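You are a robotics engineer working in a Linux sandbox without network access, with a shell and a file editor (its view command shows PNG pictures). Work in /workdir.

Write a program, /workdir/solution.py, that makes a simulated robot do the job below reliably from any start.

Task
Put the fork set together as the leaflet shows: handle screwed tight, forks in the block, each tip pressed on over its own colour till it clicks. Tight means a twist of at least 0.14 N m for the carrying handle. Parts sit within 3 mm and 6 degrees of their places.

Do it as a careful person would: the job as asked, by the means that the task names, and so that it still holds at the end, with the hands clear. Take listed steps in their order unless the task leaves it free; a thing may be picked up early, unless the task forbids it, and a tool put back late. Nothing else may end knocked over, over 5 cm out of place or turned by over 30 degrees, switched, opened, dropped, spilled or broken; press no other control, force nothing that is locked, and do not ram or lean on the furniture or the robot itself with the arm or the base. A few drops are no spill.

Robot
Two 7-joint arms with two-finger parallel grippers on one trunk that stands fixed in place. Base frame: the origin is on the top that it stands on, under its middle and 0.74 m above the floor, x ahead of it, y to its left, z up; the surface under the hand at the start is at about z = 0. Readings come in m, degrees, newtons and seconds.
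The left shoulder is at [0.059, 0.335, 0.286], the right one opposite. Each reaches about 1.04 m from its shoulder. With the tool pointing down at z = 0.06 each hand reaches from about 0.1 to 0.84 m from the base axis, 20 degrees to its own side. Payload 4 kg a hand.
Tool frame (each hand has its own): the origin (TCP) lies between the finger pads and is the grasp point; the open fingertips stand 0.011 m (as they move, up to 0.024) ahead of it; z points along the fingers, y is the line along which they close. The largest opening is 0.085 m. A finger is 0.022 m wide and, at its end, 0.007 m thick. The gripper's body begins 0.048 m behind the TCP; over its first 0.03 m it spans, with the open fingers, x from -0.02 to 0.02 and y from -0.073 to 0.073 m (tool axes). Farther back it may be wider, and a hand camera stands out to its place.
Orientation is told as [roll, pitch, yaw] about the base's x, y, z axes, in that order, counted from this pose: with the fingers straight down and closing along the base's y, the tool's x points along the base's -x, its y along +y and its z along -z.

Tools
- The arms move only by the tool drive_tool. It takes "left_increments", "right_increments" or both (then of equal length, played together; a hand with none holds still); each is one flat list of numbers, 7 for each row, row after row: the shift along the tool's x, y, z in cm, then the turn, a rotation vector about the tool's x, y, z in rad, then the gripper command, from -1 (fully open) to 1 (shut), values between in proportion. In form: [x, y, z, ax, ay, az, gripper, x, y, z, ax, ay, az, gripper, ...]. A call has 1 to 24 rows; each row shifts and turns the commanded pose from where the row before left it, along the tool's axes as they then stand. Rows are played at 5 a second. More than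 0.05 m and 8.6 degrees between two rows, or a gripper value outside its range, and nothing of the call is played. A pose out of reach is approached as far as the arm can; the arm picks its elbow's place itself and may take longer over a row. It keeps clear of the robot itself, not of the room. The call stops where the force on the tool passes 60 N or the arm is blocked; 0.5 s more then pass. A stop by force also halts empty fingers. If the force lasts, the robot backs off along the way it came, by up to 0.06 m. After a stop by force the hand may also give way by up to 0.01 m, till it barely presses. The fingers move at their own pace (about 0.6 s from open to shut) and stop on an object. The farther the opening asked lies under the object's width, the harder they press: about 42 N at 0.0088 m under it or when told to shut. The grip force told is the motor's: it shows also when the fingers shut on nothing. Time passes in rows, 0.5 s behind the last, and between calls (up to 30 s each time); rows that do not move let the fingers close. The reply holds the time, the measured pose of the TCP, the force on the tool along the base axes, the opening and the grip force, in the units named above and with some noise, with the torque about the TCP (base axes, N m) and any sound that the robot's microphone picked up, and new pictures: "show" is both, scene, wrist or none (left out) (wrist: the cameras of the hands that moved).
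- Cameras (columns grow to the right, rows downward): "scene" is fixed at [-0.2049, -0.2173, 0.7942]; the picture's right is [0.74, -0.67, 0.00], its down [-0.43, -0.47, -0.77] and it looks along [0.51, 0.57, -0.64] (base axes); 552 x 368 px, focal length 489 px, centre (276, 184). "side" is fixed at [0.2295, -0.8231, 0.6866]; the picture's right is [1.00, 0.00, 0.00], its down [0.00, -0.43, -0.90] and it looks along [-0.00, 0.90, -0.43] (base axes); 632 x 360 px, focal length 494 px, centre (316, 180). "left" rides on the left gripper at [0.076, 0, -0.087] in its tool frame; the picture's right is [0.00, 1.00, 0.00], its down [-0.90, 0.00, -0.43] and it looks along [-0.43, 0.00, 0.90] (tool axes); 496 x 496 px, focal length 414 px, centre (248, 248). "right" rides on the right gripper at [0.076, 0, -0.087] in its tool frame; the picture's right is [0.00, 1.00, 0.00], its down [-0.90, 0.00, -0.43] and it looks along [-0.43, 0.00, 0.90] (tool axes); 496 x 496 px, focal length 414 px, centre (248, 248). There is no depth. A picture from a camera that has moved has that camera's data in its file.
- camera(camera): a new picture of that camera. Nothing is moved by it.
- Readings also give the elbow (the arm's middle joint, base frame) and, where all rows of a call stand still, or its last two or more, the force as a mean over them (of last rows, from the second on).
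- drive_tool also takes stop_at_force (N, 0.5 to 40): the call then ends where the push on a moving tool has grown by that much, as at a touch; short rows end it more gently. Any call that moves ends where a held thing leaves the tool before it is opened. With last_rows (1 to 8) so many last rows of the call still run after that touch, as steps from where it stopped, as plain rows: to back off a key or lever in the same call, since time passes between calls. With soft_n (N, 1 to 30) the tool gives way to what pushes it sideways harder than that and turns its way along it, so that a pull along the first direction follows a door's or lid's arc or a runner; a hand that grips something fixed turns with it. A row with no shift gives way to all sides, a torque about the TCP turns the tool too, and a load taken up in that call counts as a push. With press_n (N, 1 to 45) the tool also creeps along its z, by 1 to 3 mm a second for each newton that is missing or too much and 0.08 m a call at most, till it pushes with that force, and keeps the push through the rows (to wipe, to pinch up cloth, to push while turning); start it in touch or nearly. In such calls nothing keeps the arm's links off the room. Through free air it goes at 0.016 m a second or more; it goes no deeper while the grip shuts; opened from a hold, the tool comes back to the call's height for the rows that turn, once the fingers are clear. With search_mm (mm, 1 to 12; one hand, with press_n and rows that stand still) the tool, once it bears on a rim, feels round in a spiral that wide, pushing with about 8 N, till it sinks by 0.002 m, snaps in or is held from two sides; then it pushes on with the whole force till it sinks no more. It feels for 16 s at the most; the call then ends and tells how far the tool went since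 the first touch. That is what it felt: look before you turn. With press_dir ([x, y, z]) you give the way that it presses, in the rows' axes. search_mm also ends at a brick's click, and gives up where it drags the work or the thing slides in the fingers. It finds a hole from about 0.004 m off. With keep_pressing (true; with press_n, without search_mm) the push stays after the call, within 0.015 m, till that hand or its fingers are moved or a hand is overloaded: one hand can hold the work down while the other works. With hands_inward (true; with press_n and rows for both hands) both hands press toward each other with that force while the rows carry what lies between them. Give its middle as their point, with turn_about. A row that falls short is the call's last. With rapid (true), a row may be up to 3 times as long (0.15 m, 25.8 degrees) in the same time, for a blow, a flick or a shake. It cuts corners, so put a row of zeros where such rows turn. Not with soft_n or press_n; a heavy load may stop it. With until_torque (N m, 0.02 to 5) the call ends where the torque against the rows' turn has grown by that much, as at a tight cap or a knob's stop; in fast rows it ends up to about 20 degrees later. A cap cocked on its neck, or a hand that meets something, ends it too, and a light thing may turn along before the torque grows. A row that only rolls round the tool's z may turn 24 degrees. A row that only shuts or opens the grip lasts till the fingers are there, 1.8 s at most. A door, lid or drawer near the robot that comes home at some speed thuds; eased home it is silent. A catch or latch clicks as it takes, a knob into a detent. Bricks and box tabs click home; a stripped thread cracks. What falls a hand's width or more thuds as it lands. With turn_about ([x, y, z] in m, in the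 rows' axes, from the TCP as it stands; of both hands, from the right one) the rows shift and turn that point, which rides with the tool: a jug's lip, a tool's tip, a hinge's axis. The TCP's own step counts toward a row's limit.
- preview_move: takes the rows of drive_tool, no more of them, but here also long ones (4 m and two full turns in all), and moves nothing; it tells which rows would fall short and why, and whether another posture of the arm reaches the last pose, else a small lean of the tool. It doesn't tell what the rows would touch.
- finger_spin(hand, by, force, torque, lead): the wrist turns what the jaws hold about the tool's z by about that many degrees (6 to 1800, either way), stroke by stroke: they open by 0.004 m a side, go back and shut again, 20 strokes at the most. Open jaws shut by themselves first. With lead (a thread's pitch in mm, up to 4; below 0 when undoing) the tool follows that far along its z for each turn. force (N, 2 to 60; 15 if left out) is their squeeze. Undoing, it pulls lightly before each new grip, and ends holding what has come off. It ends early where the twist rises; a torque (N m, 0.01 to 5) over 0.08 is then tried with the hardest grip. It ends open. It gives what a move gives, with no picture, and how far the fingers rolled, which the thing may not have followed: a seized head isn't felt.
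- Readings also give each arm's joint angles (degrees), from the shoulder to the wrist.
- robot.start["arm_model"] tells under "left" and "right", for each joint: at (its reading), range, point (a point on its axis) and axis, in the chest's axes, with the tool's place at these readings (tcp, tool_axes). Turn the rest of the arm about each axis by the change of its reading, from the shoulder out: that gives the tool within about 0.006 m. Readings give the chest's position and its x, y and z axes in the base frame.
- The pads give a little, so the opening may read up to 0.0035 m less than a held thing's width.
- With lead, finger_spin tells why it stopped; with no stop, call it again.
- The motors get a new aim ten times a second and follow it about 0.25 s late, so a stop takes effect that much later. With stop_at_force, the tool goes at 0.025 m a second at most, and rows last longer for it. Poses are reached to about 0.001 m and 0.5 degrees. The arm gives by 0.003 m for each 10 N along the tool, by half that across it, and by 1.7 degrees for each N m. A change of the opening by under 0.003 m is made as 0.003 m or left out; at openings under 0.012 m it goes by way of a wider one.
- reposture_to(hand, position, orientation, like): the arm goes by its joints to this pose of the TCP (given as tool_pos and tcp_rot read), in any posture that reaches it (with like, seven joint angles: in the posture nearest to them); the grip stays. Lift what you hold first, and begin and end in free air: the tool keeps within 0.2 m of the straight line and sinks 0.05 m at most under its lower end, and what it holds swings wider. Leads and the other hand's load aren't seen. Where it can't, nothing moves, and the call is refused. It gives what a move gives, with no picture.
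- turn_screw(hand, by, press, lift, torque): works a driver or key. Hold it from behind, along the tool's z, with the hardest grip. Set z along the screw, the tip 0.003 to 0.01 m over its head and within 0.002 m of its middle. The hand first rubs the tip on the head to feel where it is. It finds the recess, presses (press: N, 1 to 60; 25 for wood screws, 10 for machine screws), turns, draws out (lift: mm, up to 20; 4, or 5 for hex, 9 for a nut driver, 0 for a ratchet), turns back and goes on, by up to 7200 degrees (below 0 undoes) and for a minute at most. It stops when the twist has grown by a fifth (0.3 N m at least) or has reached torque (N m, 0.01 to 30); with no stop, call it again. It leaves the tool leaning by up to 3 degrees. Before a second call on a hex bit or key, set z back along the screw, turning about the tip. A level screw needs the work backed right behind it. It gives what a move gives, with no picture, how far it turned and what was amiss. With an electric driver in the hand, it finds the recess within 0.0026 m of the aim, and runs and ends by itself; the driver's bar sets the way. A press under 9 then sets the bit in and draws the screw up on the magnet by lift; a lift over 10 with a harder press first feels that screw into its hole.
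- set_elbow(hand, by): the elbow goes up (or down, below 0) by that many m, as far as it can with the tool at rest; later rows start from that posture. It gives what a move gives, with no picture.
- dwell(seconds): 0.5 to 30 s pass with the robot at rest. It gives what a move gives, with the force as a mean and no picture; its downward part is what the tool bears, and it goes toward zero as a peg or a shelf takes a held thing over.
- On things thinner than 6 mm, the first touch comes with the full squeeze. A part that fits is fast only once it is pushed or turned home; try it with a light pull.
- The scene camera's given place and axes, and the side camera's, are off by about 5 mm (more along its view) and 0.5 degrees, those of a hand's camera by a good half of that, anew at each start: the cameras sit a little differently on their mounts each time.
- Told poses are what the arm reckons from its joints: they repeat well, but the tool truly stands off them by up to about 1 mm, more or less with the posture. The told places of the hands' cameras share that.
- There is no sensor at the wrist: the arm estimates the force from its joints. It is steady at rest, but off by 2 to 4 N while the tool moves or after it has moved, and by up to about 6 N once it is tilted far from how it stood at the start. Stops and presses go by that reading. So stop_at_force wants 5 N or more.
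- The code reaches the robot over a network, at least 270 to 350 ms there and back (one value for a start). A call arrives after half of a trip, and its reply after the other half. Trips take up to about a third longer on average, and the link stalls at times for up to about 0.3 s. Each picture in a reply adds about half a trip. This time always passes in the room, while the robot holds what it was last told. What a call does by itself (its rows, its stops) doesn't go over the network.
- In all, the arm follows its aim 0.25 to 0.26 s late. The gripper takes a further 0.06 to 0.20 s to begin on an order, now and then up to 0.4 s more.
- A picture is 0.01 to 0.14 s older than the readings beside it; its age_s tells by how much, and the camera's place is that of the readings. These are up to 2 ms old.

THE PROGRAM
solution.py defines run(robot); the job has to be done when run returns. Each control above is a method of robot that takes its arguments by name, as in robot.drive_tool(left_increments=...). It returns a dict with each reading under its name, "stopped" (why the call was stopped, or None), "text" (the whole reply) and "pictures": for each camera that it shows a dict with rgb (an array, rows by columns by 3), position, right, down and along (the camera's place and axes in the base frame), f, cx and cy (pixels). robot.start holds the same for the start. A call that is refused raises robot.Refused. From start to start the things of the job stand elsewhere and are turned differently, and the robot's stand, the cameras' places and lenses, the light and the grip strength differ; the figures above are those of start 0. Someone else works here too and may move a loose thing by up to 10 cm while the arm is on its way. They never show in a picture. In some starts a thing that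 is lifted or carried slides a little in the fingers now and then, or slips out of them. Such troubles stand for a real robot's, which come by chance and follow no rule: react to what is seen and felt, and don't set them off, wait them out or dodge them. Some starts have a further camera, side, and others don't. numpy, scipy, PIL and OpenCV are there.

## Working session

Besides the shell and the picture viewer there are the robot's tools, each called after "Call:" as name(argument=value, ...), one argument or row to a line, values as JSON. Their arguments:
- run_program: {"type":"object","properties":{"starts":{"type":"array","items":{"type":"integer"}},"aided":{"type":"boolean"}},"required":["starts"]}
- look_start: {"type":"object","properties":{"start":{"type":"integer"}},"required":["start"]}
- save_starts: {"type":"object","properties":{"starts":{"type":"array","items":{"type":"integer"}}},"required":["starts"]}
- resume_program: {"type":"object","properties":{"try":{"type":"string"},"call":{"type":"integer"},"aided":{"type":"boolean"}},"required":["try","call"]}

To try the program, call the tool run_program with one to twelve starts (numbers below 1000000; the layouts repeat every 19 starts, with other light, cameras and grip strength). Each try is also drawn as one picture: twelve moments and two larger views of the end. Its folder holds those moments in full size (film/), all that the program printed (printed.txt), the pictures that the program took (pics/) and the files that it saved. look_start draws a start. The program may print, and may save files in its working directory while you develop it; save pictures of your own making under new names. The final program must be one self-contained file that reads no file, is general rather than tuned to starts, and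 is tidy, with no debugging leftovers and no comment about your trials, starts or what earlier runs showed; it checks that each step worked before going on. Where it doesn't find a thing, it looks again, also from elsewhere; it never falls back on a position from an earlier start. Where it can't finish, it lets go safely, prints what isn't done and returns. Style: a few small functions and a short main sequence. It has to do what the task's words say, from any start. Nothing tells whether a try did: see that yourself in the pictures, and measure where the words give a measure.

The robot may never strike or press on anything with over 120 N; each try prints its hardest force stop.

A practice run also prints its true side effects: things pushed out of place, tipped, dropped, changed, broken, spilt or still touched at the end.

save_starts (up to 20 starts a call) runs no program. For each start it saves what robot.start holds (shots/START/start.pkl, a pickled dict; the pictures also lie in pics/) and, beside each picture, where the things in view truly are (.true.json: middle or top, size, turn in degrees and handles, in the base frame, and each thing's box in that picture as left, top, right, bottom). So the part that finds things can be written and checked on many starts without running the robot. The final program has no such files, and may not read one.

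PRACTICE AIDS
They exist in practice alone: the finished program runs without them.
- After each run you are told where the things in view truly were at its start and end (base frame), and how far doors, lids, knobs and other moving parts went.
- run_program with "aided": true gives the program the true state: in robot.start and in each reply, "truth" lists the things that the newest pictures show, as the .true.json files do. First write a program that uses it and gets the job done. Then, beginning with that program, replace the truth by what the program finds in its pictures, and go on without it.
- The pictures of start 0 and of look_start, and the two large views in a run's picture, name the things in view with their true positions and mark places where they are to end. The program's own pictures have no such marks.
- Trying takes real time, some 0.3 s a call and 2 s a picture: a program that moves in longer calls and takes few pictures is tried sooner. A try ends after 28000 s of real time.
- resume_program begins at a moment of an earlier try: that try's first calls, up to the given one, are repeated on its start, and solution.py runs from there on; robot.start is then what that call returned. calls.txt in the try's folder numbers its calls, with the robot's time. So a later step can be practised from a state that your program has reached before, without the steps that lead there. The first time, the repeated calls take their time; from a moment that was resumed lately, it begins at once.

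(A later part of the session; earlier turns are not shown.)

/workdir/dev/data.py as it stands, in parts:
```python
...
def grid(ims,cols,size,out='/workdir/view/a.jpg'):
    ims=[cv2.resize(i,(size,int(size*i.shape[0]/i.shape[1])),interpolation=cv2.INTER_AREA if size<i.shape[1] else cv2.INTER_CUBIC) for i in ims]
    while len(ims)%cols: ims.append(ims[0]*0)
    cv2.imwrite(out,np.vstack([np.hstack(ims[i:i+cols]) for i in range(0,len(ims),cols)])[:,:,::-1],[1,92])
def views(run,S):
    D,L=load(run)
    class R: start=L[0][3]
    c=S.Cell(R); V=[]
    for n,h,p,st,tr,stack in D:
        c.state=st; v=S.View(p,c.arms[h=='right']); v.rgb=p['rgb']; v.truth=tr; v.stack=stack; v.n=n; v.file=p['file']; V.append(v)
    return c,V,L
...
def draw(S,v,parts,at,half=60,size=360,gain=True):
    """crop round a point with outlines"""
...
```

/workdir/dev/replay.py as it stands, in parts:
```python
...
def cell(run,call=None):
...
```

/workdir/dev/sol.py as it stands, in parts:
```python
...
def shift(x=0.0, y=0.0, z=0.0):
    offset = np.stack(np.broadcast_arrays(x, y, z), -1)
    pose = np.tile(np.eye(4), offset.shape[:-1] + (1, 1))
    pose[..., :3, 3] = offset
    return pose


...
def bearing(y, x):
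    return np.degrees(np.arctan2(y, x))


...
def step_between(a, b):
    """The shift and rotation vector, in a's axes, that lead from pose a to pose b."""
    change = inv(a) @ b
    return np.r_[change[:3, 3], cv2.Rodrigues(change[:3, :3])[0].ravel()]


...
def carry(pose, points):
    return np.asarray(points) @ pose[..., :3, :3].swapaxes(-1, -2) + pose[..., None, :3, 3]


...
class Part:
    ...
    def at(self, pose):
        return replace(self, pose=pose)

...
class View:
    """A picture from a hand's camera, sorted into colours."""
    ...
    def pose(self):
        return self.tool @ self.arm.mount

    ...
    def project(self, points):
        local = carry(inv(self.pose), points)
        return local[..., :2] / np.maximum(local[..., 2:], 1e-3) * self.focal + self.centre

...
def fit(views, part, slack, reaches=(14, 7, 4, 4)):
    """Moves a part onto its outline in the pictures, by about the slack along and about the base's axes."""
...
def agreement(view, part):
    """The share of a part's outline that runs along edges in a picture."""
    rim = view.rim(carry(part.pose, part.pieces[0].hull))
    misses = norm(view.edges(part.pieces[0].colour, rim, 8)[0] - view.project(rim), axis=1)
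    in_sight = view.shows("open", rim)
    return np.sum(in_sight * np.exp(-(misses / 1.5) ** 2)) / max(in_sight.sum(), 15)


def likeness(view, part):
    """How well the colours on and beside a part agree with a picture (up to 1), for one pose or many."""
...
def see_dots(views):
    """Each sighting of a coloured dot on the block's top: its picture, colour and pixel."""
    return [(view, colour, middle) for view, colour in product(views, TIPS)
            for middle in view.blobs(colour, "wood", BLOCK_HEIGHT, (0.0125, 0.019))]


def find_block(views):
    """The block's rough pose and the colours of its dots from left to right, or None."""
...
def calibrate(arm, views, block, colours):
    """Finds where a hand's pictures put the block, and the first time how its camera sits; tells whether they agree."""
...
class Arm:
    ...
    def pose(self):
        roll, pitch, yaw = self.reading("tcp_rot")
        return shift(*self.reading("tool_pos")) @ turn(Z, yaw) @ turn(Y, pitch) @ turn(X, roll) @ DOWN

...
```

Call:
run_program(
  starts=[18,14,16,20,23,24,27,29,30,32,34,36],
  aided=true,
)

```text
start 18: the program ran to its end; ended at 334 s after 135 calls; force stops 0; side effects: none; picture: runs/019_start18/film.png
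truly, at the start (base frame, m): dipping fork middle [0.278, 0.665, 0.03], turned -82.0 degrees; dipping fork middle [0.284, 0.625, 0.03], turned -82.0 degrees; dipping fork middle [0.29, 0.584, 0.03], turned -82.0 degrees; dipping fork middle [0.296, 0.544, 0.03], turned -82.0 degrees; dipping fork middle [0.302, 0.503, 0.03], turned -82.0 degrees; dipping fork middle [0.307, 0.463, 0.03], turned -82.0 degrees; carrying handle middle [0.158, 0.188, 0.016], turned -71.0 degrees; red fork tip middle [0.188, 0.011, 0.009], turned 92.0 degrees; yellow fork tip middle [0.035, 0.228, 0.009], turned 66.0 degrees; green fork tip middle [0.177, 0.346, 0.009], turned 144.0 degrees; blue fork tip middle [0.08, 0.157, 0.009], turned 12.0 degrees; white fork tip middle [0.126, 0.082, 0.009], turned -7.0 degrees; purple fork tip middle [0.168, 0.52, 0.009], turned -72.0 degrees; leaflet middle [0.534, 0.469, 0.133], turned -90.0 degrees; notched rest middle [0.312, 0.567, 0.016], turned -82.0 degrees; bouillon cube middle [0.381, -0.108, 0.02], turned -108.0 degrees
truly, at the end (base frame, m): dipping fork middle [0.278, 0.665, 0.03], turned -82.0 degrees; dipping fork middle [0.284, 0.625, 0.03], turned -82.0 degrees; dipping fork middle [0.29, 0.584, 0.03], turned -82.0 degrees; dipping fork middle [0.296, 0.544, 0.03], turned -82.0 degrees; dipping fork middle [0.302, 0.503, 0.03], turned -82.0 degrees; dipping fork middle [0.307, 0.463, 0.03], turned -82.0 degrees; carrying handle middle [0.158, 0.188, 0.016], turned -71.0 degrees; red fork tip middle [0.188, 0.011, 0.009], turned 92.0 degrees; yellow fork tip middle [0.035, 0.228, 0.009], turned 66.0 degrees; green fork tip middle [0.177, 0.346, 0.009], turned 144.0 degrees; blue fork tip middle [0.08, 0.157, 0.009],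 turned 12.0 degrees; white fork tip middle [0.126, 0.082, 0.009], turned -7.0 degrees; purple fork tip middle [0.168, 0.52, 0.009], turned -72.0 degrees; notched rest middle [0.312, 0.567, 0.016], turned -82.0 degrees; fork block middle [0.3, 0.235, 0.081], turned -90.0 degrees; leaflet middle [0.534, 0.469, 0.133], turned -90.0 degrees

start 14: the program ran to its end; ended at 270 s after 119 calls; force stops 0; side effects: none; picture: runs/019_start14/film.png
truly, at the start (base frame, m): dipping fork middle [0.36, 0.668, 0.03], turned -91.0 degrees; dipping fork middle [0.359, 0.627, 0.03], turned -91.0 degrees; dipping fork middle [0.359, 0.586, 0.03], turned -91.0 degrees; dipping fork middle [0.358, 0.545, 0.03], turned -91.0 degrees; dipping fork middle [0.358, 0.504, 0.03], turned -91.0 degrees; dipping fork middle [0.357, 0.463, 0.03], turned -91.0 degrees; carrying handle middle [0.216, 0.133, 0.016], turned 92.0 degrees; red fork tip middle [0.254, 0.32, 0.009], turned 176.0 degrees; yellow fork tip middle [0.207, 0.28, 0.009], turned -120.0 degrees; green fork tip middle [0.271, 0.25, 0.009], turned -36.0 degrees; blue fork tip middle [0.228, 0.025, 0.009], turned 32.0 degrees; white fork tip middle [0.165, 0.419, 0.009], turned 159.0 degrees; purple fork tip middle [0.268, 0.062, 0.009], turned -75.0 degrees; small shallot middle [0.371, -0.108, 0.02], turned -115.0 degrees; bouillon cube middle [0.431, -0.108, 0.02], turned -108.0 degrees; fork block middle [0.35, 0.235, 0.081], turned -90.0 degrees
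truly, at the end (base frame, m): dipping fork middle [0.36, 0.668, 0.03], turned -91.0 degrees; dipping fork middle [0.359, 0.627, 0.03], turned -91.0 degrees; dipping fork middle [0.359, 0.586, 0.03], turned -91.0 degrees; dipping fork middle [0.358, 0.545, 0.03], turned -91.0 degrees; dipping fork middle [0.358, 0.504, 0.03], turned -91.0 degrees; dipping fork middle [0.357, 0.463, 0.03], turned -91.0 degrees; carrying handle middle [0.216, 0.133, 0.016], turned 92.0 degrees; red fork tip middle [0.254, 0.32, 0.009], turned 176.0 degrees; yellow fork tip middle [0.207, 0.28, 0.009], turned -120.0 degrees; green fork tip middle [0.271, 0.25, 0.009], turned -36.0 degrees; blue fork tip middle [0.228, 0.025, 0.009], turned 32.0 degrees; white fork tip middle [0.165, 0.419, 0.009], turned 159.0 degrees; purple fork tip middle [0.268, 0.062, 0.009], turned -75.0 degrees; spring onion chunk middle [0.251, -0.108, 0.02], turned -69.0 degrees; small peeled clove middle [0.311, -0.108, 0.02], turned -93.0 degrees; fork block middle [0.35, 0.235, 0.081], turned -90.0 degrees

start 16: the program ran to its end; ended at 302 s after 121 calls; force stops 0; side effects: none; picture: runs/019_start16/film.png
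truly, at the start (base frame, m): dipping fork middle [0.279, 0.391, 0.03], turned -84.0 degrees; dipping fork middle [0.284, 0.35, 0.03], turned -84.0 degrees; dipping fork middle [0.288, 0.31, 0.03], turned -84.0 degrees; dipping fork middle [0.293, 0.269, 0.03], turned -84.0 degrees; dipping fork middle [0.297, 0.228, 0.03], turned -84.0 degrees; dipping fork middle [0.302, 0.187, 0.03], turned -84.0 degrees; carrying handle middle [0.197, -0.245, 0.016], turned 86.0 degrees; red fork tip middle [0.425, -0.043, 0.009], turned -121.0 degrees; yellow fork tip middle [0.088, 0.064, 0.009], turned 160.0 degrees; green fork tip middle [0.221, -0.118, 0.009], turned -16.0 degrees; blue fork tip middle [0.188, 0.089, 0.009], turned -136.0 degrees; white fork tip middle [0.381, -0.347, 0.009], turned -81.0 degrees; purple fork tip middle [0.083, -0.063, 0.009], turned 42.0 degrees; fork block middle [0.3, -0.065, 0.081], turned -90.0 degrees; leaflet middle [0.535, 0.22, 0.133], turned -90.0 degrees; notched rest middle [0.31, 0.291, 0.016], turned -84.0 degrees
truly, at the end (base frame, m): dipping fork middle [0.279, 0.391, 0.03], turned -84.0 degrees; dipping fork middle [0.284, 0.35, 0.03], turned -84.0 degrees; dipping fork middle [0.288, 0.31, 0.03], turned -84.0 degrees; dipping fork middle [0.293, 0.269, 0.03], turned -84.0 degrees; dipping fork middle [0.297, 0.228, 0.03], turned -84.0 degrees; dipping fork middle [0.302, 0.187, 0.03], turned -84.0 degrees; carrying handle middle [0.197, -0.245, 0.016], turned 86.0 degrees; red fork tip middle [0.425, -0.043, 0.009], turned -121.0 degrees; yellow fork tip middle [0.088, 0.064, 0.009], turned 160.0 degrees; green fork tip middle [0.221, -0.118, 0.009], turned -16.0 degrees; blue fork tip middle [0.275, 0.132,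 0.009], turned -137.0 degrees; white fork tip middle [0.381, -0.347, 0.009], turned -81.0 degrees; purple fork tip middle [0.083, -0.063, 0.009], turned 42.0 degrees; fork block middle [0.3, -0.065, 0.081], turned -90.0 degrees; spring onion chunk middle [0.201, -0.408, 0.02], turned -69.0 degrees; small peeled clove middle [0.261, -0.408, 0.02], turned -93.0 degrees

start 20: the program ran to its end; ended at 269 s after 117 calls; force stops 0; side effects: none; picture: runs/019_start20/film.png
truly, at the start (base frame, m): dipping fork middle [0.224, 0.704, 0.03], turned -76.0 degrees; dipping fork middle [0.233, 0.664, 0.03], turned -76.0 degrees; dipping fork middle [0.243, 0.625, 0.03], turned -76.0 degrees; dipping fork middle [0.253, 0.585, 0.03], turned -76.0 degrees; dipping fork middle [0.263, 0.545, 0.03], turned -76.0 degrees; dipping fork middle [0.272, 0.505, 0.03], turned -76.0 degrees; carrying handle middle [0.252, 0.051, 0.016], turned 115.0 degrees; red fork tip middle [0.234, 0.269, 0.009], turned 145.0 degrees; yellow fork tip middle [0.191, 0.214, 0.009], turned 139.0 degrees; green fork tip middle [0.163, 0.391, 0.009], turned 169.0 degrees; blue fork tip middle [0.262, 0.326, 0.009], turned 9.0 degrees; white fork tip middle [0.183, 0.291, 0.009], turned 90.0 degrees; purple fork tip middle [0.441, 0.475, 0.009], turned -104.0 degrees; small shallot middle [0.371, -0.058, 0.02], turned -115.0 degrees; leaflet middle [0.585, 0.57, 0.133], turned -90.0 degrees; bouillon cube middle [0.431, -0.058, 0.02], turned -108.0 degrees
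truly, at the end (base frame, m): dipping fork middle [0.224, 0.704, 0.03], turned -76.0 degrees; dipping fork middle [0.233, 0.664, 0.03], turned -76.0 degrees; dipping fork middle [0.243, 0.625, 0.03], turned -76.0 degrees; dipping fork middle [0.253, 0.585, 0.03], turned -76.0 degrees; dipping fork middle [0.263, 0.545, 0.03], turned -76.0 degrees; dipping fork middle [0.272, 0.505, 0.03], turned -76.0 degrees; carrying handle middle [0.252, 0.051, 0.016], turned 115.0 degrees; red fork tip middle [0.234, 0.269, 0.009], turned 145.0 degrees; yellow fork tip middle [0.191, 0.214, 0.009], turned 139.0 degrees; green fork tip middle [0.163, 0.391, 0.009], turned 169.0 degrees; blue fork tip middle [0.262, 0.326, 0.009], turned 9.0 degrees; white fork tip middle [0.183, 0.291, 0.009], turned 90.0 degrees; purple fork tip middle [0.441, 0.475, 0.009], turned -104.0 degrees; leaflet middle [0.585, 0.57, 0.133], turned -90.0 degrees; fork block middle [0.35, 0.285, 0.081], turned -90.0 degrees; notched rest middle [0.267, 0.609, 0.016], turned -76.0 degrees

start 23: the program ran to its end; ended at 274 s after 116 calls; force stops 0; side effects: none; picture: runs/019_start23/film.png
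truly, at the start (base frame, m): dipping fork middle [0.34, 0.463, 0.03], turned -83.0 degrees; dipping fork middle [0.344, 0.422, 0.03], turned -83.0 degrees; dipping fork middle [0.349, 0.381, 0.03], turned -83.0 degrees; dipping fork middle [0.354, 0.34, 0.03], turned -83.0 degrees; dipping fork middle [0.358, 0.3, 0.03], turned -83.0 degrees; dipping fork middle [0.363, 0.259, 0.03], turned -83.0 degrees; carrying handle middle [0.218, -0.001, 0.016], turned 162.0 degrees; red fork tip middle [0.251, -0.189, 0.009], turned -161.0 degrees; yellow fork tip middle [0.222, -0.132, 0.009], turned 2.0 degrees; green fork tip middle [0.449, -0.166, 0.009], turned -165.0 degrees; blue fork tip middle [0.317, 0.075, 0.009], turned 160.0 degrees; white fork tip middle [0.289, 0.195, 0.009], turned -31.0 degrees; purple fork tip middle [0.303, 0.016, 0.009], turned 99.0 degrees; fork block middle [0.4, 0.035, 0.081], turned -90.0 degrees; notched rest middle [0.371, 0.363, 0.016], turned -83.0 degrees; leaflet middle [0.611, 0.264, 0.133], turned -85.0 degrees
truly, at the end (base frame, m): dipping fork middle [0.34, 0.463, 0.03], turned -83.0 degrees; dipping fork middle [0.344, 0.422, 0.03], turned -83.0 degrees; dipping fork middle [0.349, 0.381, 0.03], turned -83.0 degrees; dipping fork middle [0.354, 0.34, 0.03], turned -83.0 degrees; dipping fork middle [0.358, 0.3, 0.03], turned -83.0 degrees; dipping fork middle [0.363, 0.259, 0.03], turned -83.0 degrees; carrying handle middle [0.218, -0.001, 0.016], turned 162.0 degrees; red fork tip middle [0.251, -0.189, 0.009], turned -161.0 degrees; yellow fork tip middle [0.222, -0.132, 0.009], turned 2.0 degrees; green fork tip middle [0.449, -0.166, 0.009], turned -165.0 degrees; blue fork tip middle [0.317, 0.075, 0.009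], turned 160.0 degrees; white fork tip middle [0.289, 0.195, 0.009], turned -31.0 degrees; purple fork tip middle [0.303, 0.016, 0.009], turned 99.0 degrees; fork block middle [0.4, 0.035, 0.081], turned -90.0 degrees; small peeled clove middle [0.361, -0.308, 0.02], turned -93.0 degrees; small shallot middle [0.421, -0.308, 0.02], turned -115.0 degrees

start 24: the program ran to its end; ended at 251 s after 112 calls; force stops 0; side effects: none; picture: runs/019_start24/film.png
truly, at the start (base frame, m): dipping fork middle [0.396, 0.397, 0.03], turned -93.0 degrees; dipping fork middle [0.394, 0.356, 0.03], turned -93.0 degrees; dipping fork middle [0.393, 0.315, 0.03], turned -93.0 degrees; dipping fork middle [0.391, 0.274, 0.03], turned -93.0 degrees; dipping fork middle [0.389, 0.233, 0.03], turned -93.0 degrees; dipping fork middle [0.387, 0.192, 0.03], turned -93.0 degrees; carrying handle middle [0.203, -0.096, 0.016], turned -175.0 degrees; red fork tip middle [0.292, -0.017, 0.009], turned 105.0 degrees; yellow fork tip middle [0.172, 0.032, 0.009], turned -81.0 degrees; green fork tip middle [0.254, -0.171, 0.009], turned 20.0 degrees; blue fork tip middle [0.248, 0.049, 0.009], turned -19.0 degrees; white fork tip middle [0.39, -0.319, 0.009], turned -40.0 degrees; purple fork tip middle [0.319, -0.177, 0.009], turned -90.0 degrees; fork block middle [0.4, -0.065, 0.081], turned -90.0 degrees; leaflet middle [0.627, 0.204, 0.133], turned -89.0 degrees; notched rest middle [0.411, 0.294, 0.016], turned -93.0 degrees
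truly, at the end (base frame, m): dipping fork middle [0.396, 0.397, 0.03], turned -93.0 degrees; dipping fork middle [0.394, 0.356, 0.03], turned -93.0 degrees; dipping fork middle [0.393, 0.315, 0.03], turned -93.0 degrees; dipping fork middle [0.391, 0.274, 0.03], turned -93.0 degrees; dipping fork middle [0.389, 0.233, 0.03], turned -93.0 degrees; dipping fork middle [0.387, 0.192, 0.03], turned -93.0 degrees; carrying handle middle [0.203, -0.096, 0.016], turned -175.0 degrees; red fork tip middle [0.292, -0.017, 0.009], turned 105.0 degrees; yellow fork tip middle [0.172, 0.032, 0.009], turned -81.0 degrees; green fork tip middle [0.254, -0.171, 0.009], turned 20.0 degrees; blue fork tip middle [0.248, 0.049, 0.009], turned -19.0 degrees; white fork tip middle [0.39, -0.319, 0.009], turned -40.0 degrees; purple fork tip middle [0.319, -0.177, 0.009], turned -90.0 degrees; fork block middle [0.4, -0.065, 0.081], turned -90.0 degrees; spring onion chunk middle [0.301, -0.408, 0.02], turned -69.0 degrees; small peeled clove middle [0.361, -0.408, 0.02], turned -93.0 degrees

start 27: the program ran to its end; ended at 283 s after 124 calls; force stops 0; side effects: none; picture: runs/019_start27/film.png
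truly, at the start (base frame, m): dipping fork middle [0.366, 0.748, 0.03], turned -91.0 degrees; dipping fork middle [0.365, 0.707, 0.03], turned -91.0 degrees; dipping fork middle [0.365, 0.666, 0.03], turned -91.0 degrees; dipping fork middle [0.364, 0.625, 0.03], turned -91.0 degrees; dipping fork middle [0.363, 0.584, 0.03], turned -91.0 degrees; dipping fork middle [0.363, 0.543, 0.03], turned -91.0 degrees; carrying handle middle [0.277, 0.282, 0.016], turned 50.0 degrees; red fork tip middle [0.191, 0.414, 0.009], turned 175.0 degrees; yellow fork tip middle [0.182, 0.3, 0.009], turned -149.0 degrees; green fork tip middle [0.165, 0.145, 0.009], turned -50.0 degrees; blue fork tip middle [0.388, 0.084, 0.009], turned -19.0 degrees; white fork tip middle [0.258, 0.156, 0.009], turned 58.0 degrees; purple fork tip middle [0.303, 0.157, 0.009], turned -104.0 degrees; small peeled clove middle [0.361, -0.008, 0.02], turned -93.0 degrees; small shallot middle [0.421, -0.008, 0.02], turned -115.0 degrees; spring onion chunk middle [0.301, -0.008, 0.02], turned -69.0 degrees
truly, at the end (base frame, m): dipping fork middle [0.366, 0.748, 0.03], turned -91.0 degrees; dipping fork middle [0.365, 0.707, 0.03], turned -91.0 degrees; dipping fork middle [0.365, 0.666, 0.03], turned -91.0 degrees; dipping fork middle [0.364, 0.625, 0.03], turned -91.0 degrees; dipping fork middle [0.363, 0.584, 0.03], turned -91.0 degrees; dipping fork middle [0.363, 0.543, 0.03], turned -91.0 degrees; carrying handle middle [0.277, 0.282, 0.016], turned 50.0 degrees; red fork tip middle [0.191, 0.414, 0.009], turned 175.0 degrees; yellow fork tip middle [0.182, 0.3, 0.009], turned -149.0 degrees; green fork tip middle [0.165, 0.145, 0.009], turned -50.0 degrees; blue fork tip middle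 [0.388, 0.084, 0.009], turned -19.0 degrees; white fork tip middle [0.258, 0.156, 0.009], turned 58.0 degrees; purple fork tip middle [0.303, 0.157, 0.009], turned -104.0 degrees; spring onion chunk middle [0.301, -0.008, 0.02], turned -69.0 degrees; small peeled clove middle [0.361, -0.008, 0.02], turned -93.0 degrees; fork block middle [0.4, 0.335, 0.081], turned -90.0 degrees

start 29: the program ran to its end; ended at 250 s after 107 calls; force stops 0; side effects: none; picture: runs/019_start29/film.png
truly, at the start (base frame, m): dipping fork middle [0.355, 0.359, 0.03], turned -92.0 degrees; dipping fork middle [0.354, 0.318, 0.03], turned -92.0 degrees; dipping fork middle [0.352, 0.277, 0.03], turned -92.0 degrees; dipping fork middle [0.351, 0.236, 0.03], turned -92.0 degrees; dipping fork middle [0.349, 0.195, 0.03], turned -92.0 degrees; dipping fork middle [0.348, 0.154, 0.03], turned -92.0 degrees; carrying handle middle [0.269, -0.294, 0.016], turned -77.0 degrees; red fork tip middle [0.275, 0.033, 0.009], turned -164.0 degrees; yellow fork tip middle [0.22, -0.048, 0.009], turned -9.0 degrees; green fork tip middle [0.342, -0.276, 0.009], turned 11.0 degrees; blue fork tip middle [0.489, 0.091, 0.009], turned 68.0 degrees; white fork tip middle [0.269, -0.04, 0.009], turned -26.0 degrees; purple fork tip middle [0.287, -0.091, 0.009], turned 1.0 degrees; fork block middle [0.4, -0.065, 0.081], turned -90.0 degrees; notched rest middle [0.371, 0.256, 0.016], turned -92.0 degrees; leaflet middle [0.635, 0.22, 0.133], turned -90.0 degrees
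truly, at the end (base frame, m): dipping fork middle [0.355, 0.359, 0.03], turned -92.0 degrees; dipping fork middle [0.354, 0.318, 0.03], turned -92.0 degrees; dipping fork middle [0.352, 0.277, 0.03], turned -92.0 degrees; dipping fork middle [0.351, 0.236, 0.03], turned -92.0 degrees; dipping fork middle [0.349, 0.195, 0.03], turned -92.0 degrees; dipping fork middle [0.348, 0.154, 0.03], turned -92.0 degrees; carrying handle middle [0.264, -0.238, 0.016], turned -159.0 degrees; red fork tip middle [0.275, 0.033, 0.009], turned -164.0 degrees; yellow fork tip middle [0.22, -0.048, 0.009], turned -9.0 degrees; green fork tip middle [0.342, -0.276, 0.009], turned 11.0 degrees; blue fork tip middle [0.489, 0.091, 0.009], turned 68.0 degrees; white fork tip middle [0.269, -0.04, 0.009], turned -26.0 degrees; purple fork tip middle [0.287, -0.091, 0.009], turned 1.0 degrees; fork block middle [0.4, -0.065, 0.081], turned -90.0 degrees; spring onion chunk middle [0.301, -0.408, 0.02], turned -69.0 degrees; small peeled clove middle [0.361, -0.408, 0.02], turned -93.0 degrees

start 30: the program ran to its end; ended at 291 s after 121 calls; force stops 0; side effects: none; picture: runs/019_start30/film.png
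truly, at the start (base frame, m): dipping fork middle [0.32, 0.649, 0.03], turned -83.0 degrees; dipping fork middle [0.325, 0.608, 0.03], turned -83.0 degrees; dipping fork middle [0.329, 0.567, 0.03], turned -83.0 degrees; dipping fork middle [0.334, 0.526, 0.03], turned -83.0 degrees; dipping fork middle [0.339, 0.486, 0.03], turned -83.0 degrees; dipping fork middle [0.343, 0.445, 0.03], turned -83.0 degrees; carrying handle middle [0.317, -0.009, 0.016], turned 67.0 degrees; red fork tip middle [0.143, 0.238, 0.009], turned 107.0 degrees; yellow fork tip middle [0.15, 0.585, 0.009], turned 102.0 degrees; green fork tip middle [0.129, -0.005, 0.009], turned 142.0 degrees; blue fork tip middle [0.255, 0.314, 0.009], turned -94.0 degrees; white fork tip middle [0.195, 0.206, 0.009], turned -124.0 degrees; purple fork tip middle [0.254, 0.132, 0.009], turned 126.0 degrees; fork block middle [0.35, 0.235, 0.081], turned -90.0 degrees; small shallot middle [0.371, -0.108, 0.02], turned -115.0 degrees; bouillon cube middle [0.431, -0.108, 0.02], turned -108.0 degrees
truly, at the end (base frame, m): dipping fork middle [0.32, 0.649, 0.03], turned -83.0 degrees; dipping fork middle [0.325, 0.608, 0.03], turned -83.0 degrees; dipping fork middle [0.329, 0.567, 0.03], turned -83.0 degrees; dipping fork middle [0.334, 0.526, 0.03], turned -83.0 degrees; dipping fork middle [0.339, 0.486, 0.03], turned -83.0 degrees; dipping fork middle [0.343, 0.445, 0.03], turned -83.0 degrees; carrying handle middle [0.317, -0.009, 0.016], turned 67.0 degrees; red fork tip middle [0.143, 0.238, 0.009], turned 107.0 degrees; yellow fork tip middle [0.15, 0.585, 0.009], turned 102.0 degrees; green fork tip middle [0.129, -0.005, 0.009], turned 142.0 degrees; blue fork tip middle [0.255, 0.314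, 0.009], turned -94.0 degrees; white fork tip middle [0.195, 0.206, 0.009], turned -124.0 degrees; purple fork tip middle [0.254, 0.132, 0.009], turned 126.0 degrees; fork block middle [0.35, 0.235, 0.081], turned -90.0 degrees; spring onion chunk middle [0.251, -0.108, 0.02], turned -69.0 degrees; small peeled clove middle [0.311, -0.108, 0.02], turned -93.0 degrees

start 32: the program ran to its end; ended at 247 s after 103 calls; force stops 0; side effects: none; picture: runs/019_start32/film.png
truly, at the start (base frame, m): dipping fork middle [0.333, 0.353, 0.03], turned -88.0 degrees; dipping fork middle [0.335, 0.312, 0.03], turned -88.0 degrees; dipping fork middle [0.336, 0.271, 0.03], turned -88.0 degrees; dipping fork middle [0.337, 0.23, 0.03], turned -88.0 degrees; dipping fork middle [0.339, 0.189, 0.03], turned -88.0 degrees; dipping fork middle [0.34, 0.148, 0.03], turned -88.0 degrees; carrying handle middle [0.341, -0.286, 0.016], turned 176.0 degrees; red fork tip middle [0.165, -0.101, 0.009], turned -132.0 degrees; yellow fork tip middle [0.495, 0.114, 0.009], turned 16.0 degrees; green fork tip middle [0.275, -0.211, 0.009], turned 124.0 degrees; blue fork tip middle [0.288, -0.037, 0.009], turned -142.0 degrees; white fork tip middle [0.207, -0.015, 0.009], turned 19.0 degrees; purple fork tip middle [0.219, -0.113, 0.009], turned 111.0 degrees; fork block middle [0.4, -0.065, 0.081], turned -90.0 degrees; small shallot middle [0.421, -0.408, 0.02], turned -115.0 degrees; bouillon cube middle [0.481, -0.408, 0.02], turned -108.0 degrees
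truly, at the end (base frame, m): dipping fork middle [0.333, 0.353, 0.03], turned -88.0 degrees; dipping fork middle [0.335, 0.312, 0.03], turned -88.0 degrees; dipping fork middle [0.336, 0.271, 0.03], turned -88.0 degrees; dipping fork middle [0.337, 0.23, 0.03], turned -88.0 degrees; dipping fork middle [0.339, 0.189, 0.03], turned -88.0 degrees; dipping fork middle [0.34, 0.148, 0.03], turned -88.0 degrees; carrying handle middle [0.341, -0.286, 0.016], turned 176.0 degrees; red fork tip middle [0.165, -0.101, 0.009], turned -132.0 degrees; yellow fork tip middle [0.495, 0.114, 0.009], turned 16.0 degrees; green fork tip middle [0.275, -0.211, 0.009], turned 124.0 degrees; blue fork tip middle [0.288, -0.037, 0.009], turned -142.0 degrees; white fork tip middle [0.207, -0.015, 0.009], turned 19.0 degrees; purple fork tip middle [0.219, -0.113, 0.009], turned 111.0 degrees; fork block middle [0.4, -0.065, 0.081], turned -90.0 degrees; spring onion chunk middle [0.301, -0.408, 0.02], turned -69.0 degrees; small peeled clove middle [0.361, -0.408, 0.02], turned -93.0 degrees

start 34: the program ran to its end; ended at 275 s after 118 calls; force stops 0; side effects: none; picture: runs/019_start34/film.png
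truly, at the start (base frame, m): dipping fork middle [0.376, 0.756, 0.03], turned -96.0 degrees; dipping fork middle [0.372, 0.715, 0.03], turned -96.0 degrees; dipping fork middle [0.368, 0.674, 0.03], turned -96.0 degrees; dipping fork middle [0.363, 0.633, 0.03], turned -96.0 degrees; dipping fork middle [0.359, 0.592, 0.03], turned -96.0 degrees; dipping fork middle [0.355, 0.552, 0.03], turned -96.0 degrees; carrying handle middle [0.512, 0.083, 0.016], turned -29.0 degrees; red fork tip middle [0.274, 0.12, 0.009], turned 169.0 degrees; yellow fork tip middle [0.308, 0.252, 0.009], turned -7.0 degrees; green fork tip middle [0.242, 0.45, 0.009], turned 142.0 degrees; blue fork tip middle [0.319, 0.309, 0.009], turned 3.0 degrees; white fork tip middle [0.266, 0.398, 0.009], turned 87.0 degrees; purple fork tip middle [0.216, 0.516, 0.009], turned 48.0 degrees; small peeled clove middle [0.361, -0.008, 0.02], turned -93.0 degrees; small shallot middle [0.421, -0.008, 0.02], turned -115.0 degrees; spring onion chunk middle [0.301, -0.008, 0.02], turned -69.0 degrees
truly, at the end (base frame, m): dipping fork middle [0.376, 0.756, 0.03], turned -96.0 degrees; dipping fork middle [0.372, 0.715, 0.03], turned -96.0 degrees; dipping fork middle [0.368, 0.674, 0.03], turned -96.0 degrees; dipping fork middle [0.363, 0.633, 0.03], turned -96.0 degrees; dipping fork middle [0.359, 0.592, 0.03], turned -96.0 degrees; dipping fork middle [0.355, 0.552, 0.03], turned -96.0 degrees; carrying handle middle [0.512, 0.083, 0.016], turned -29.0 degrees; red fork tip middle [0.274, 0.12, 0.009], turned 169.0 degrees; yellow fork tip middle [0.308, 0.252, 0.009], turned -7.0 degrees; green fork tip middle [0.242, 0.45, 0.009], turned 142.0 degrees; blue fork tip middle [0.319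, 0.309, 0.009], turned 3.0 degrees; white fork tip middle [0.266, 0.398, 0.009], turned 87.0 degrees; purple fork tip middle [0.216, 0.516, 0.009], turned 48.0 degrees; fork block middle [0.4, 0.335, 0.081], turned -90.0 degrees; notched rest middle [0.385, 0.652, 0.016], turned -96.0 degrees; leaflet middle [0.609, 0.583, 0.133], turned -89.0 degrees

start 36: the program ran to its end; ended at 268 s after 113 calls; force stops 0; side effects: none; picture: runs/019_start36/film.png
truly, at the start (base frame, m): dipping fork middle [0.297, 0.392, 0.03], turned -84.0 degrees; dipping fork middle [0.302, 0.351, 0.03], turned -84.0 degrees; dipping fork middle [0.306, 0.311, 0.03], turned -84.0 degrees; dipping fork middle [0.311, 0.27, 0.03], turned -84.0 degrees; dipping fork middle [0.315, 0.229, 0.03], turned -84.0 degrees; dipping fork middle [0.32, 0.188, 0.03], turned -84.0 degrees; carrying handle middle [0.13, -0.128, 0.016], turned 142.0 degrees; red fork tip middle [0.262, -0.216, 0.009], turned -78.0 degrees; yellow fork tip middle [0.285, -0.079, 0.009], turned -103.0 degrees; green fork tip middle [0.302, -0.201, 0.009], turned 145.0 degrees; blue fork tip middle [0.281, -0.138, 0.009], turned -111.0 degrees; white fork tip middle [0.225, 0.107, 0.009], turned 172.0 degrees; purple fork tip middle [0.265, 0.047, 0.009], turned 32.0 degrees; fork block middle [0.4, -0.065, 0.081], turned -90.0 degrees; leaflet middle [0.608, 0.204, 0.133], turned -91.0 degrees; notched rest middle [0.328, 0.292, 0.016], turned -84.0 degrees
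truly, at the end (base frame, m): dipping fork middle [0.297, 0.392, 0.03], turned -84.0 degrees; dipping fork middle [0.302, 0.351, 0.03], turned -84.0 degrees; dipping fork middle [0.306, 0.311, 0.03], turned -84.0 degrees; dipping fork middle [0.311, 0.27, 0.03], turned -84.0 degrees; dipping fork middle [0.315, 0.229, 0.03], turned -84.0 degrees; dipping fork middle [0.32, 0.188, 0.03], turned -84.0 degrees; carrying handle middle [0.13, -0.128, 0.016], turned 142.0 degrees; red fork tip middle [0.262, -0.216, 0.009], turned -78.0 degrees; yellow fork tip middle [0.285, -0.079, 0.009], turned -103.0 degrees; green fork tip middle [0.302, -0.201, 0.009], turned 145.0 degrees; blue fork tip middle [0.281, -0.138, 0.009], turned -111.0 degrees; white fork tip middle [0.225, 0.107, 0.009], turned 172.0 degrees; purple fork tip middle [0.265, 0.047, 0.009], turned 32.0 degrees; fork block middle [0.4, -0.065, 0.081], turned -90.0 degrees; notched rest middle [0.328, 0.292, 0.016], turned -84.0 degrees; leaflet middle [0.608, 0.204, 0.133], turned -91.0 degrees
```

```bash
cd /workdir; python dev/odd.py 019 | cut -c1-140
```

```text
== 019_start14
cpu 47 MB 235 calls 120 pics 28
== 019_start16
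[83 t=186] hover fork [0.278 0.391 0.03 ] tilt 90 err [-0.9 -0.4 0. ] tilt 90 like 0.42 ag 0.47 moved 1.3
[112 t=274] hover blue tip [0.187 0.09 0.009] tilt 0 err [-88.2 -41.9 0. ] tilt 0 like 0.00 ag 0.16 moved 1.4
cpu 50 MB 236 calls 122 pics 28
== 019_start18
[96 t=221] hover fork [0.277 0.666 0.03 ] tilt 90 err [-1.3 0.7 0. ] tilt 90 like 0.33 ag 0.41 moved 2.0
cpu 47 MB 234 calls 136 pics 28
== 019_start20
[85 t=184] hover fork [0.231 0.664 0.03 ] tilt 90 err [-2.5 -0. 0. ] tilt 90 like 0.35 ag 0.55 moved 2.8
cpu 40 MB 235 calls 118 pics 28
== 019_start23
 [77] DEVIATES reach_for/travel/follow elbow 59 tcp 1.5 [ 27. 17. 16. 121. -41. 67. 78.] [ 55. 17. -18. 122. -34. 60. 68.]
cpu 46 MB 235 calls 117 pics 28
== 019_start24
 [90] DEVIATES reach_for/travel/follow elbow 12 tcp 7.3 [ 1. 37. 9. 98. -4. 55. 14.] [-2. 37. 10. 99. -4. 55. 13.]
 [94] DEVIATES reach_for/travel/follow elbow 14 tcp 11.3 [-51. 37. -12. 100. 13. 51. 9.] [-49. 36. -14. 101. 12. 50. 10.]
[100 t=218] hover yellow tip [0.171 0.034 0.009] tilt 0 err [-0.8 2.1 0. ] tilt 0 like 1.00 ag 0.50 moved 2.1
cpu 48 MB 236 calls 113 pics 28
== 019_start27
cpu 42 MB 234 calls 125 pics 28
== 019_start29
[78 t=167] hover handle [ 0.266 -0.294 0.016] tilt 90 err [ 2.1 -55.8 0. ] tilt 90 like 0.04 ag 0.24 moved 3.6
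[82 t=181] hover fork [0.349 0.236 0.03 ] tilt 90 err [-2.4 0.3 0. ] tilt 90 like 0.31 ag 0.57 moved 2.2
[85 t=188] hover fork [0.353 0.318 0.03 ] tilt 90 err [-1.2 0.1 0. ] tilt 90 like 0.30 ag 0.49 moved 0.9
[88 t=195] hover fork [0.348 0.195 0.03 ] tilt 90 err [-1.5 0.3 0. ] tilt 90 like 0.30 ag 0.58 moved 1.8
cpu 49 MB 239 calls 108 pics 28
== 019_start30
cpu 41 MB 234 calls 122 pics 28
== 019_start32
[97 t=233] hover blue tip [ 0.289 -0.039 0.009] tilt 0 err [ 0.6 -2.1 0. ] tilt 0 like 1.00 ag 0.58 moved 0.9
cpu 53 MB 234 calls 104 pics 28
== 019_start34
cpu 42 MB 234 calls 119 pics 28
== 019_start36
[84 t=190] hover fork [0.306 0.31 0.03 ] tilt 90 err [-0.5 -0.8 0. ] tilt 90 like 0.37 ag 0.50 moved 0.4
cpu 50 MB 234 calls 114 pics 28
```

```bash
cd /workdir; cat > /tmp/m.py <<'E'
import sys; sys.path[:0]=['/workdir/dev']
from replay import *
import glob,cv2
ims=[]
def both(v,cols):
    im=np.clip((v.rgb/255.)**.6*300,0,255).astype(np.uint8); m=im//3
    for k,col in cols: m[v.masks[k]]=col
    return np.vstack([im[60:460,148:348],m[60:460,148:348]])
c,V,L=data.views('019_start18',S)
f=[x for x in sorted(glob.glob('runs/018_start18/pics/*.png')) if '/000_' not in x][16]; print(f)
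a=c.arms['right' in f]; c.state=dict(c.state); c.state[a.name+'_finger_gap']=.024; p=dict(f=414,cx=248,cy=248,rgb=cv2.imread(f)[:,:,::-1].copy()); v=S.View(p,a); v.rgb=p['rgb']
H=[('metal',(200,200,200)),('wood',(255,128,0))]; F=[('steel',(0,200,255)),('walnut',(255,128,0))]
ims.append(both(v,H)); sh=np.float32(v.shades[385,255]); print(sh[1:]/sh[0]*.8, v.rgb[385,255])
for run,ks in (('019_start18',(0,1,2,3)),('019_start29',(0,1)),('018_start9',(0,))):
    c,V,L=data.views(run,S); hv=[v for v in V if 'survey' not in v.stack]
    for k in ks: ims.append(both(hv[k],F if k else H))
data.grid(ims,8,200)
E
python /tmp/m.py
```

```text
runs/018_start18/pics/096_right.png
[-0.033 -0.109] [86 90 81]
```

View /workdir/view/a.jpg

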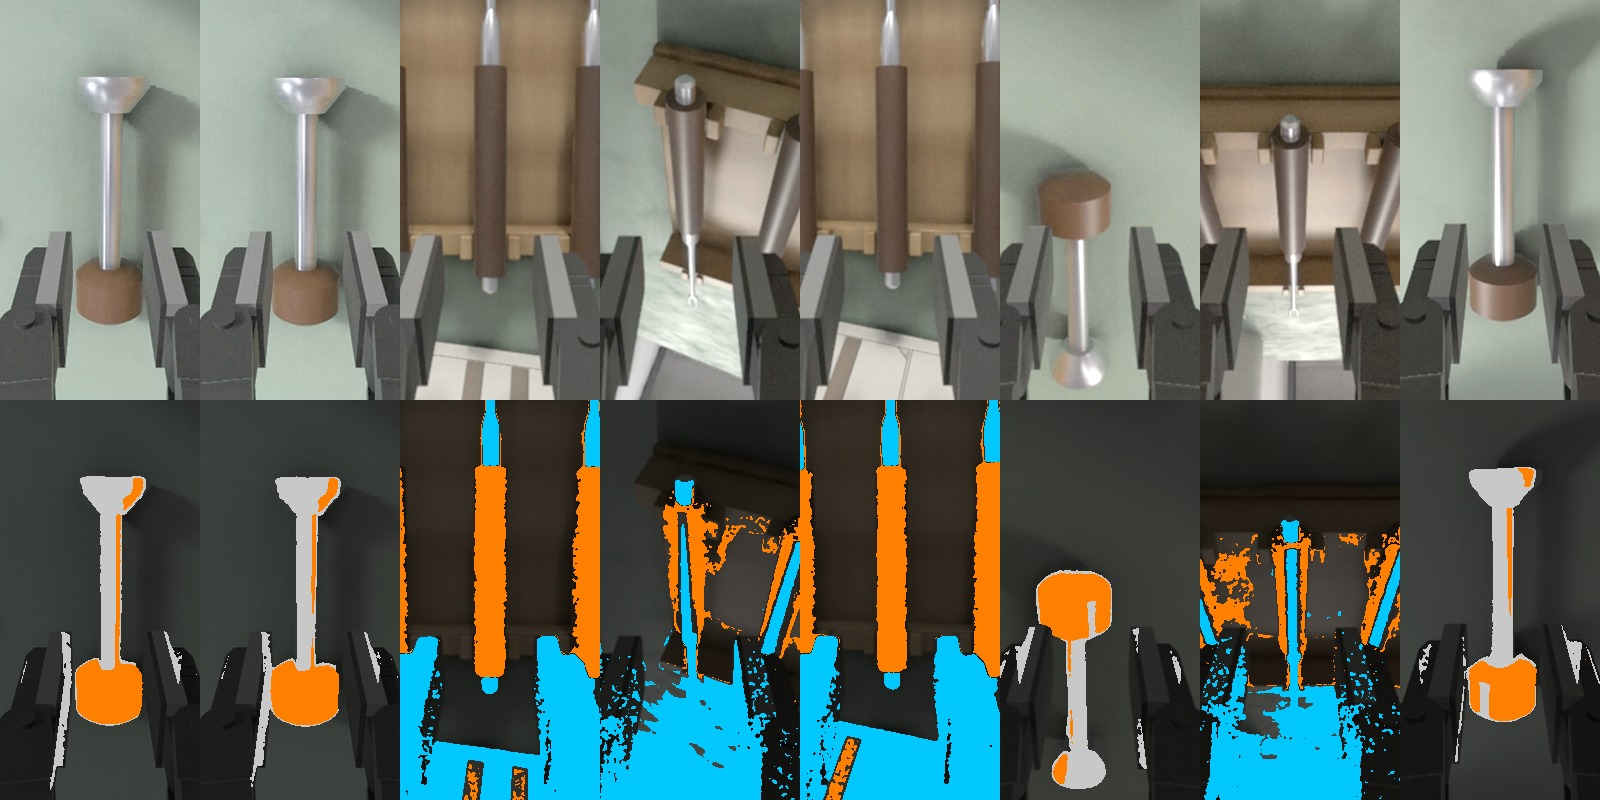

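```bash
cd /workdir; head -4 runs/018_start18/dbg.txt; head -4 runs/019_start18/dbg.txt; cat runs/018_start18/pics/096_right.json; echo; grep -h "hover handle" runs/01[89]*/dbg.txt | sed 's/.*err//' ; cat > /tmp/m.py <<'E'
import sys; sys.path[:0]=['/workdir/dev']
from replay import *
ims=[]
for run in ('019_start18','018_start9'):
    c,V,L=cell(run); v=[v for v in V if 'survey' not in v.stack][0]; print(S.step_between(S.MOUNT,v.arm.mount)*1e3)
    h=c.loose[0]
    for d in (-.004,-.003,-.002,0,.002,.003,.004):
        p0=h.at(h.pose@S.shift(y=d)); p=S.fit([v],p0,S.LEVEL); print(d,(S.inv(h.pose)@p.pose)[:3,3]*1e3,round(S.likeness(v,p),2),round(S.agreement(v,p),2))
        if d in(0,.004): ims.append(data.draw(S,v,[p0,p],h.middle,130,390))
data.grid(ims,4,390)
E
python /tmp/m.py
```

```text
[52 t=100] block right True [0.3055 0.2344 0.1496]
[65 t=130] block left True [0.3052 0.2352 0.1515]
[65 t=130] SURVEY 12 [array([ 0.31, -0.69])]
[73 t=152] hover handle [0.158 0.188 0.016] tilt 90 err [-0.5  0.4  0. ] tilt 90 like 0.14 ag 0.20 moved 1.3
[61 t=112] block right True [0.3051 0.2348 0.1504]
[74 t=143] block left True [0.3052 0.2349 0.1509]
[74 t=143] SURVEY 13 [array([0.3 , 0.23]), array([ 0.29, -0.66])]
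[82 t=180] hover handle [0.159 0.188 0.016] tilt 90 err [0.9 0.2 0. ] tilt 90 like 1.00 ag 0.29 moved 3.1
{"position": [0.1389, 0.2384, 0.1869], "right": [0.9465, 0.3227, -0.0036], "down": [0.3118, -0.9118, 0.2672], "along": [0.083, -0.254, -0.9636], "f": 413.8, "cx": 248.0, "cy": 248.0, "age_s": 0.048}
 [-0.4 -0.   0. ] tilt 90 like 1.00 ag 0.32 moved 0.5
 [-0.2  1.2  0. ] tilt 90 like 0.95 ag 0.47 moved 1.1
 [-1.5 -0.7  0. ] tilt 90 like 0.94 ag 0.19 moved 1.9
 [0.5 0.  0. ] tilt 90 like 1.00 ag 0.42 moved 1.4
 [-0.5  0.4  0. ] tilt 90 like 0.14 ag 0.20 moved 1.3
 [0.6 1.1 2.4] tilt 90 like 0.14 ag 0.12 moved 1.7
 [-0.3 -1.   0. ] tilt 90 like 1.00 ag 0.54 moved 0.7
 [ 0.1 -0.9  0. ] tilt 90 like 1.00 ag 0.42 moved 0.7
 [0.8 1.9 0. ] tilt 90 like 1.00 ag 0.36 moved 1.1
 [-0.6  1.3  0. ] tilt 90 like 1.00 ag 0.52 moved 1.1
 [-1.  -1.5  0. ] tilt 90 like 0.90 ag 0.37 moved 1.1
 [ 2.4 -2.2  0. ] tilt 90 like 1.00 ag 0.33 moved 1.8
 [-0.9 -1.   0. ] tilt 90 like 0.93 ag 0.17 moved 1.6
 [ 0.3 -0.2  0. ] tilt 90 like 1.00 ag 0.35 moved 0.1
 [0.9 0.2 0. ] tilt 90 like 1.00 ag 0.29 moved 3.1
 [-0.6 -1.1  0. ] tilt 90 like 1.00 ag 0.34 moved 0.7
 [0.9 0.7 0. ] tilt 90 like 1.00 ag 0.47 moved 1.0
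 [-0.9  0.8  0. ] tilt 90 like 1.00 ag 0.62 moved 2.0
 [-0.4 -1.2  0. ] tilt 90 like 1.00 ag 0.47 moved 0.7
 [  2.1 -55.8   0. ] tilt 90 like 0.04 ag 0.24 moved 3.6
 [ 0.3 -1.3  0. ] tilt 90 like 1.00 ag 0.48 moved 0.9
 [ 0.8 -1.3  0. ] tilt 90 like 1.00 ag 0.37 moved 0.9
 [-0.5 -0.2  0. ] tilt 90 like 1.00 ag 0.59 moved 1.5
 [-0.6  0.6  0. ] tilt 90 like 0.88 ag 0.48 moved 0.7
[  5.652  -0.717  -6.739   4.79  -34.911  92.647]
-0.004 [0.    8.535 1.483] 1.0 0.3
-0.003 [0.    8.561 1.467] 1.0 0.3
-0.002 [0.    8.519 1.525] 1.0 0.3
0 [0.    8.497 1.466] 1.0 0.29
0.002 [0.    8.584 1.501] 1.0 0.3
0.003 [0.    8.572 1.498] 1.0 0.3
0.004 [0.    8.568 1.478] 1.0 0.3
[-0.132  0.62  -0.381 -1.672 -3.224  0.386]
-0.004 [0.    1.743 1.101] 1.0 0.35
-0.003 [0.    1.383 1.105] 1.0 0.29
-0.002 [0.    1.07  1.151] 1.0 0.27
0 [0.    1.001 1.134] 1.0 0.25
0.002 [0.    1.112 1.117] 1.0 0.26
0.003 [0.    1.855 1.106] 1.0 0.37
0.004 [0.    1.541 1.134] 1.0 0.33
```

```bash
cd /workdir; cat > /tmp/m.py <<'E'
import sys; sys.path[:0]=['/workdir/dev']
from replay import *
c,V,L=data.views('019_start18',S); sv=[v for v in V if 'survey' in v.stack]; B,cols=S.find_block([v for v in sv if 'scan' in v.stack]); a=c.arms[1]
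T=S.shift(.306,.235,.15); print(B[:3,3],S.bearing(B[1,0],B[0,0]))
D=S.see_dots([v for v in sv if v.arm is a]); r0=[p-v.project(S.carry(T,S.DOTS))[cols.index(k)] for v,k,p in D]
S.calibrate(a,sv,B,cols); print(S.bearing(a.block[1,0],a.block[0,0]))
for (v,k,p),r in zip(D,r0): print(v.n,k,r.round(1),(p-v.project(S.carry(a.block,S.DOTS))[cols.index(k)]).round(1))
data.grid([v.rgb for v in sv if v.arm is a and 'close' in v.stack],3,400)
E
python /tmp/m.py
```

```text
[0.303 0.238 0.15 ] 0.7086796005949206
-5.658623638710007
50 white [1016.1  113.7] [952.1   0.1]
55 red [4.1 8.1] [-0.5 -0.2]
55 yellow [3.9 6.5] [-0.5 -0.2]
55 green [3.8 5.3] [-0.3 -0.1]
55 blue [3.4 2. ] [-0.  0.]
55 white [3.4 0.9] [ 0.2 -0. ]
55 purple [3.3 0.1] [0.2 0.1]
58 red [5.4 4.1] [0.5 0.6]
58 yellow [4.8 3.9] [0.1 0.2]
58 green [4.3 3.6] [-0.1 -0.1]
58 blue [2.2 3.1] [ 0.  -0.4]
58 white [1.  2.8] [ 0.1 -0.4]
61 red [-0.3  7. ] [1.5 1.2]
61 yellow [1.  6.1] [0.6 1.2]
61 green [2.2 5.5] [-0.1  1.2]
61 blue [4.9 3.6] [-0.7  0. ]
61 white [5.7 3.1] [-0.5 -0.6]
61 purple [6.6 2.5] [ 0.2 -1.5]
```

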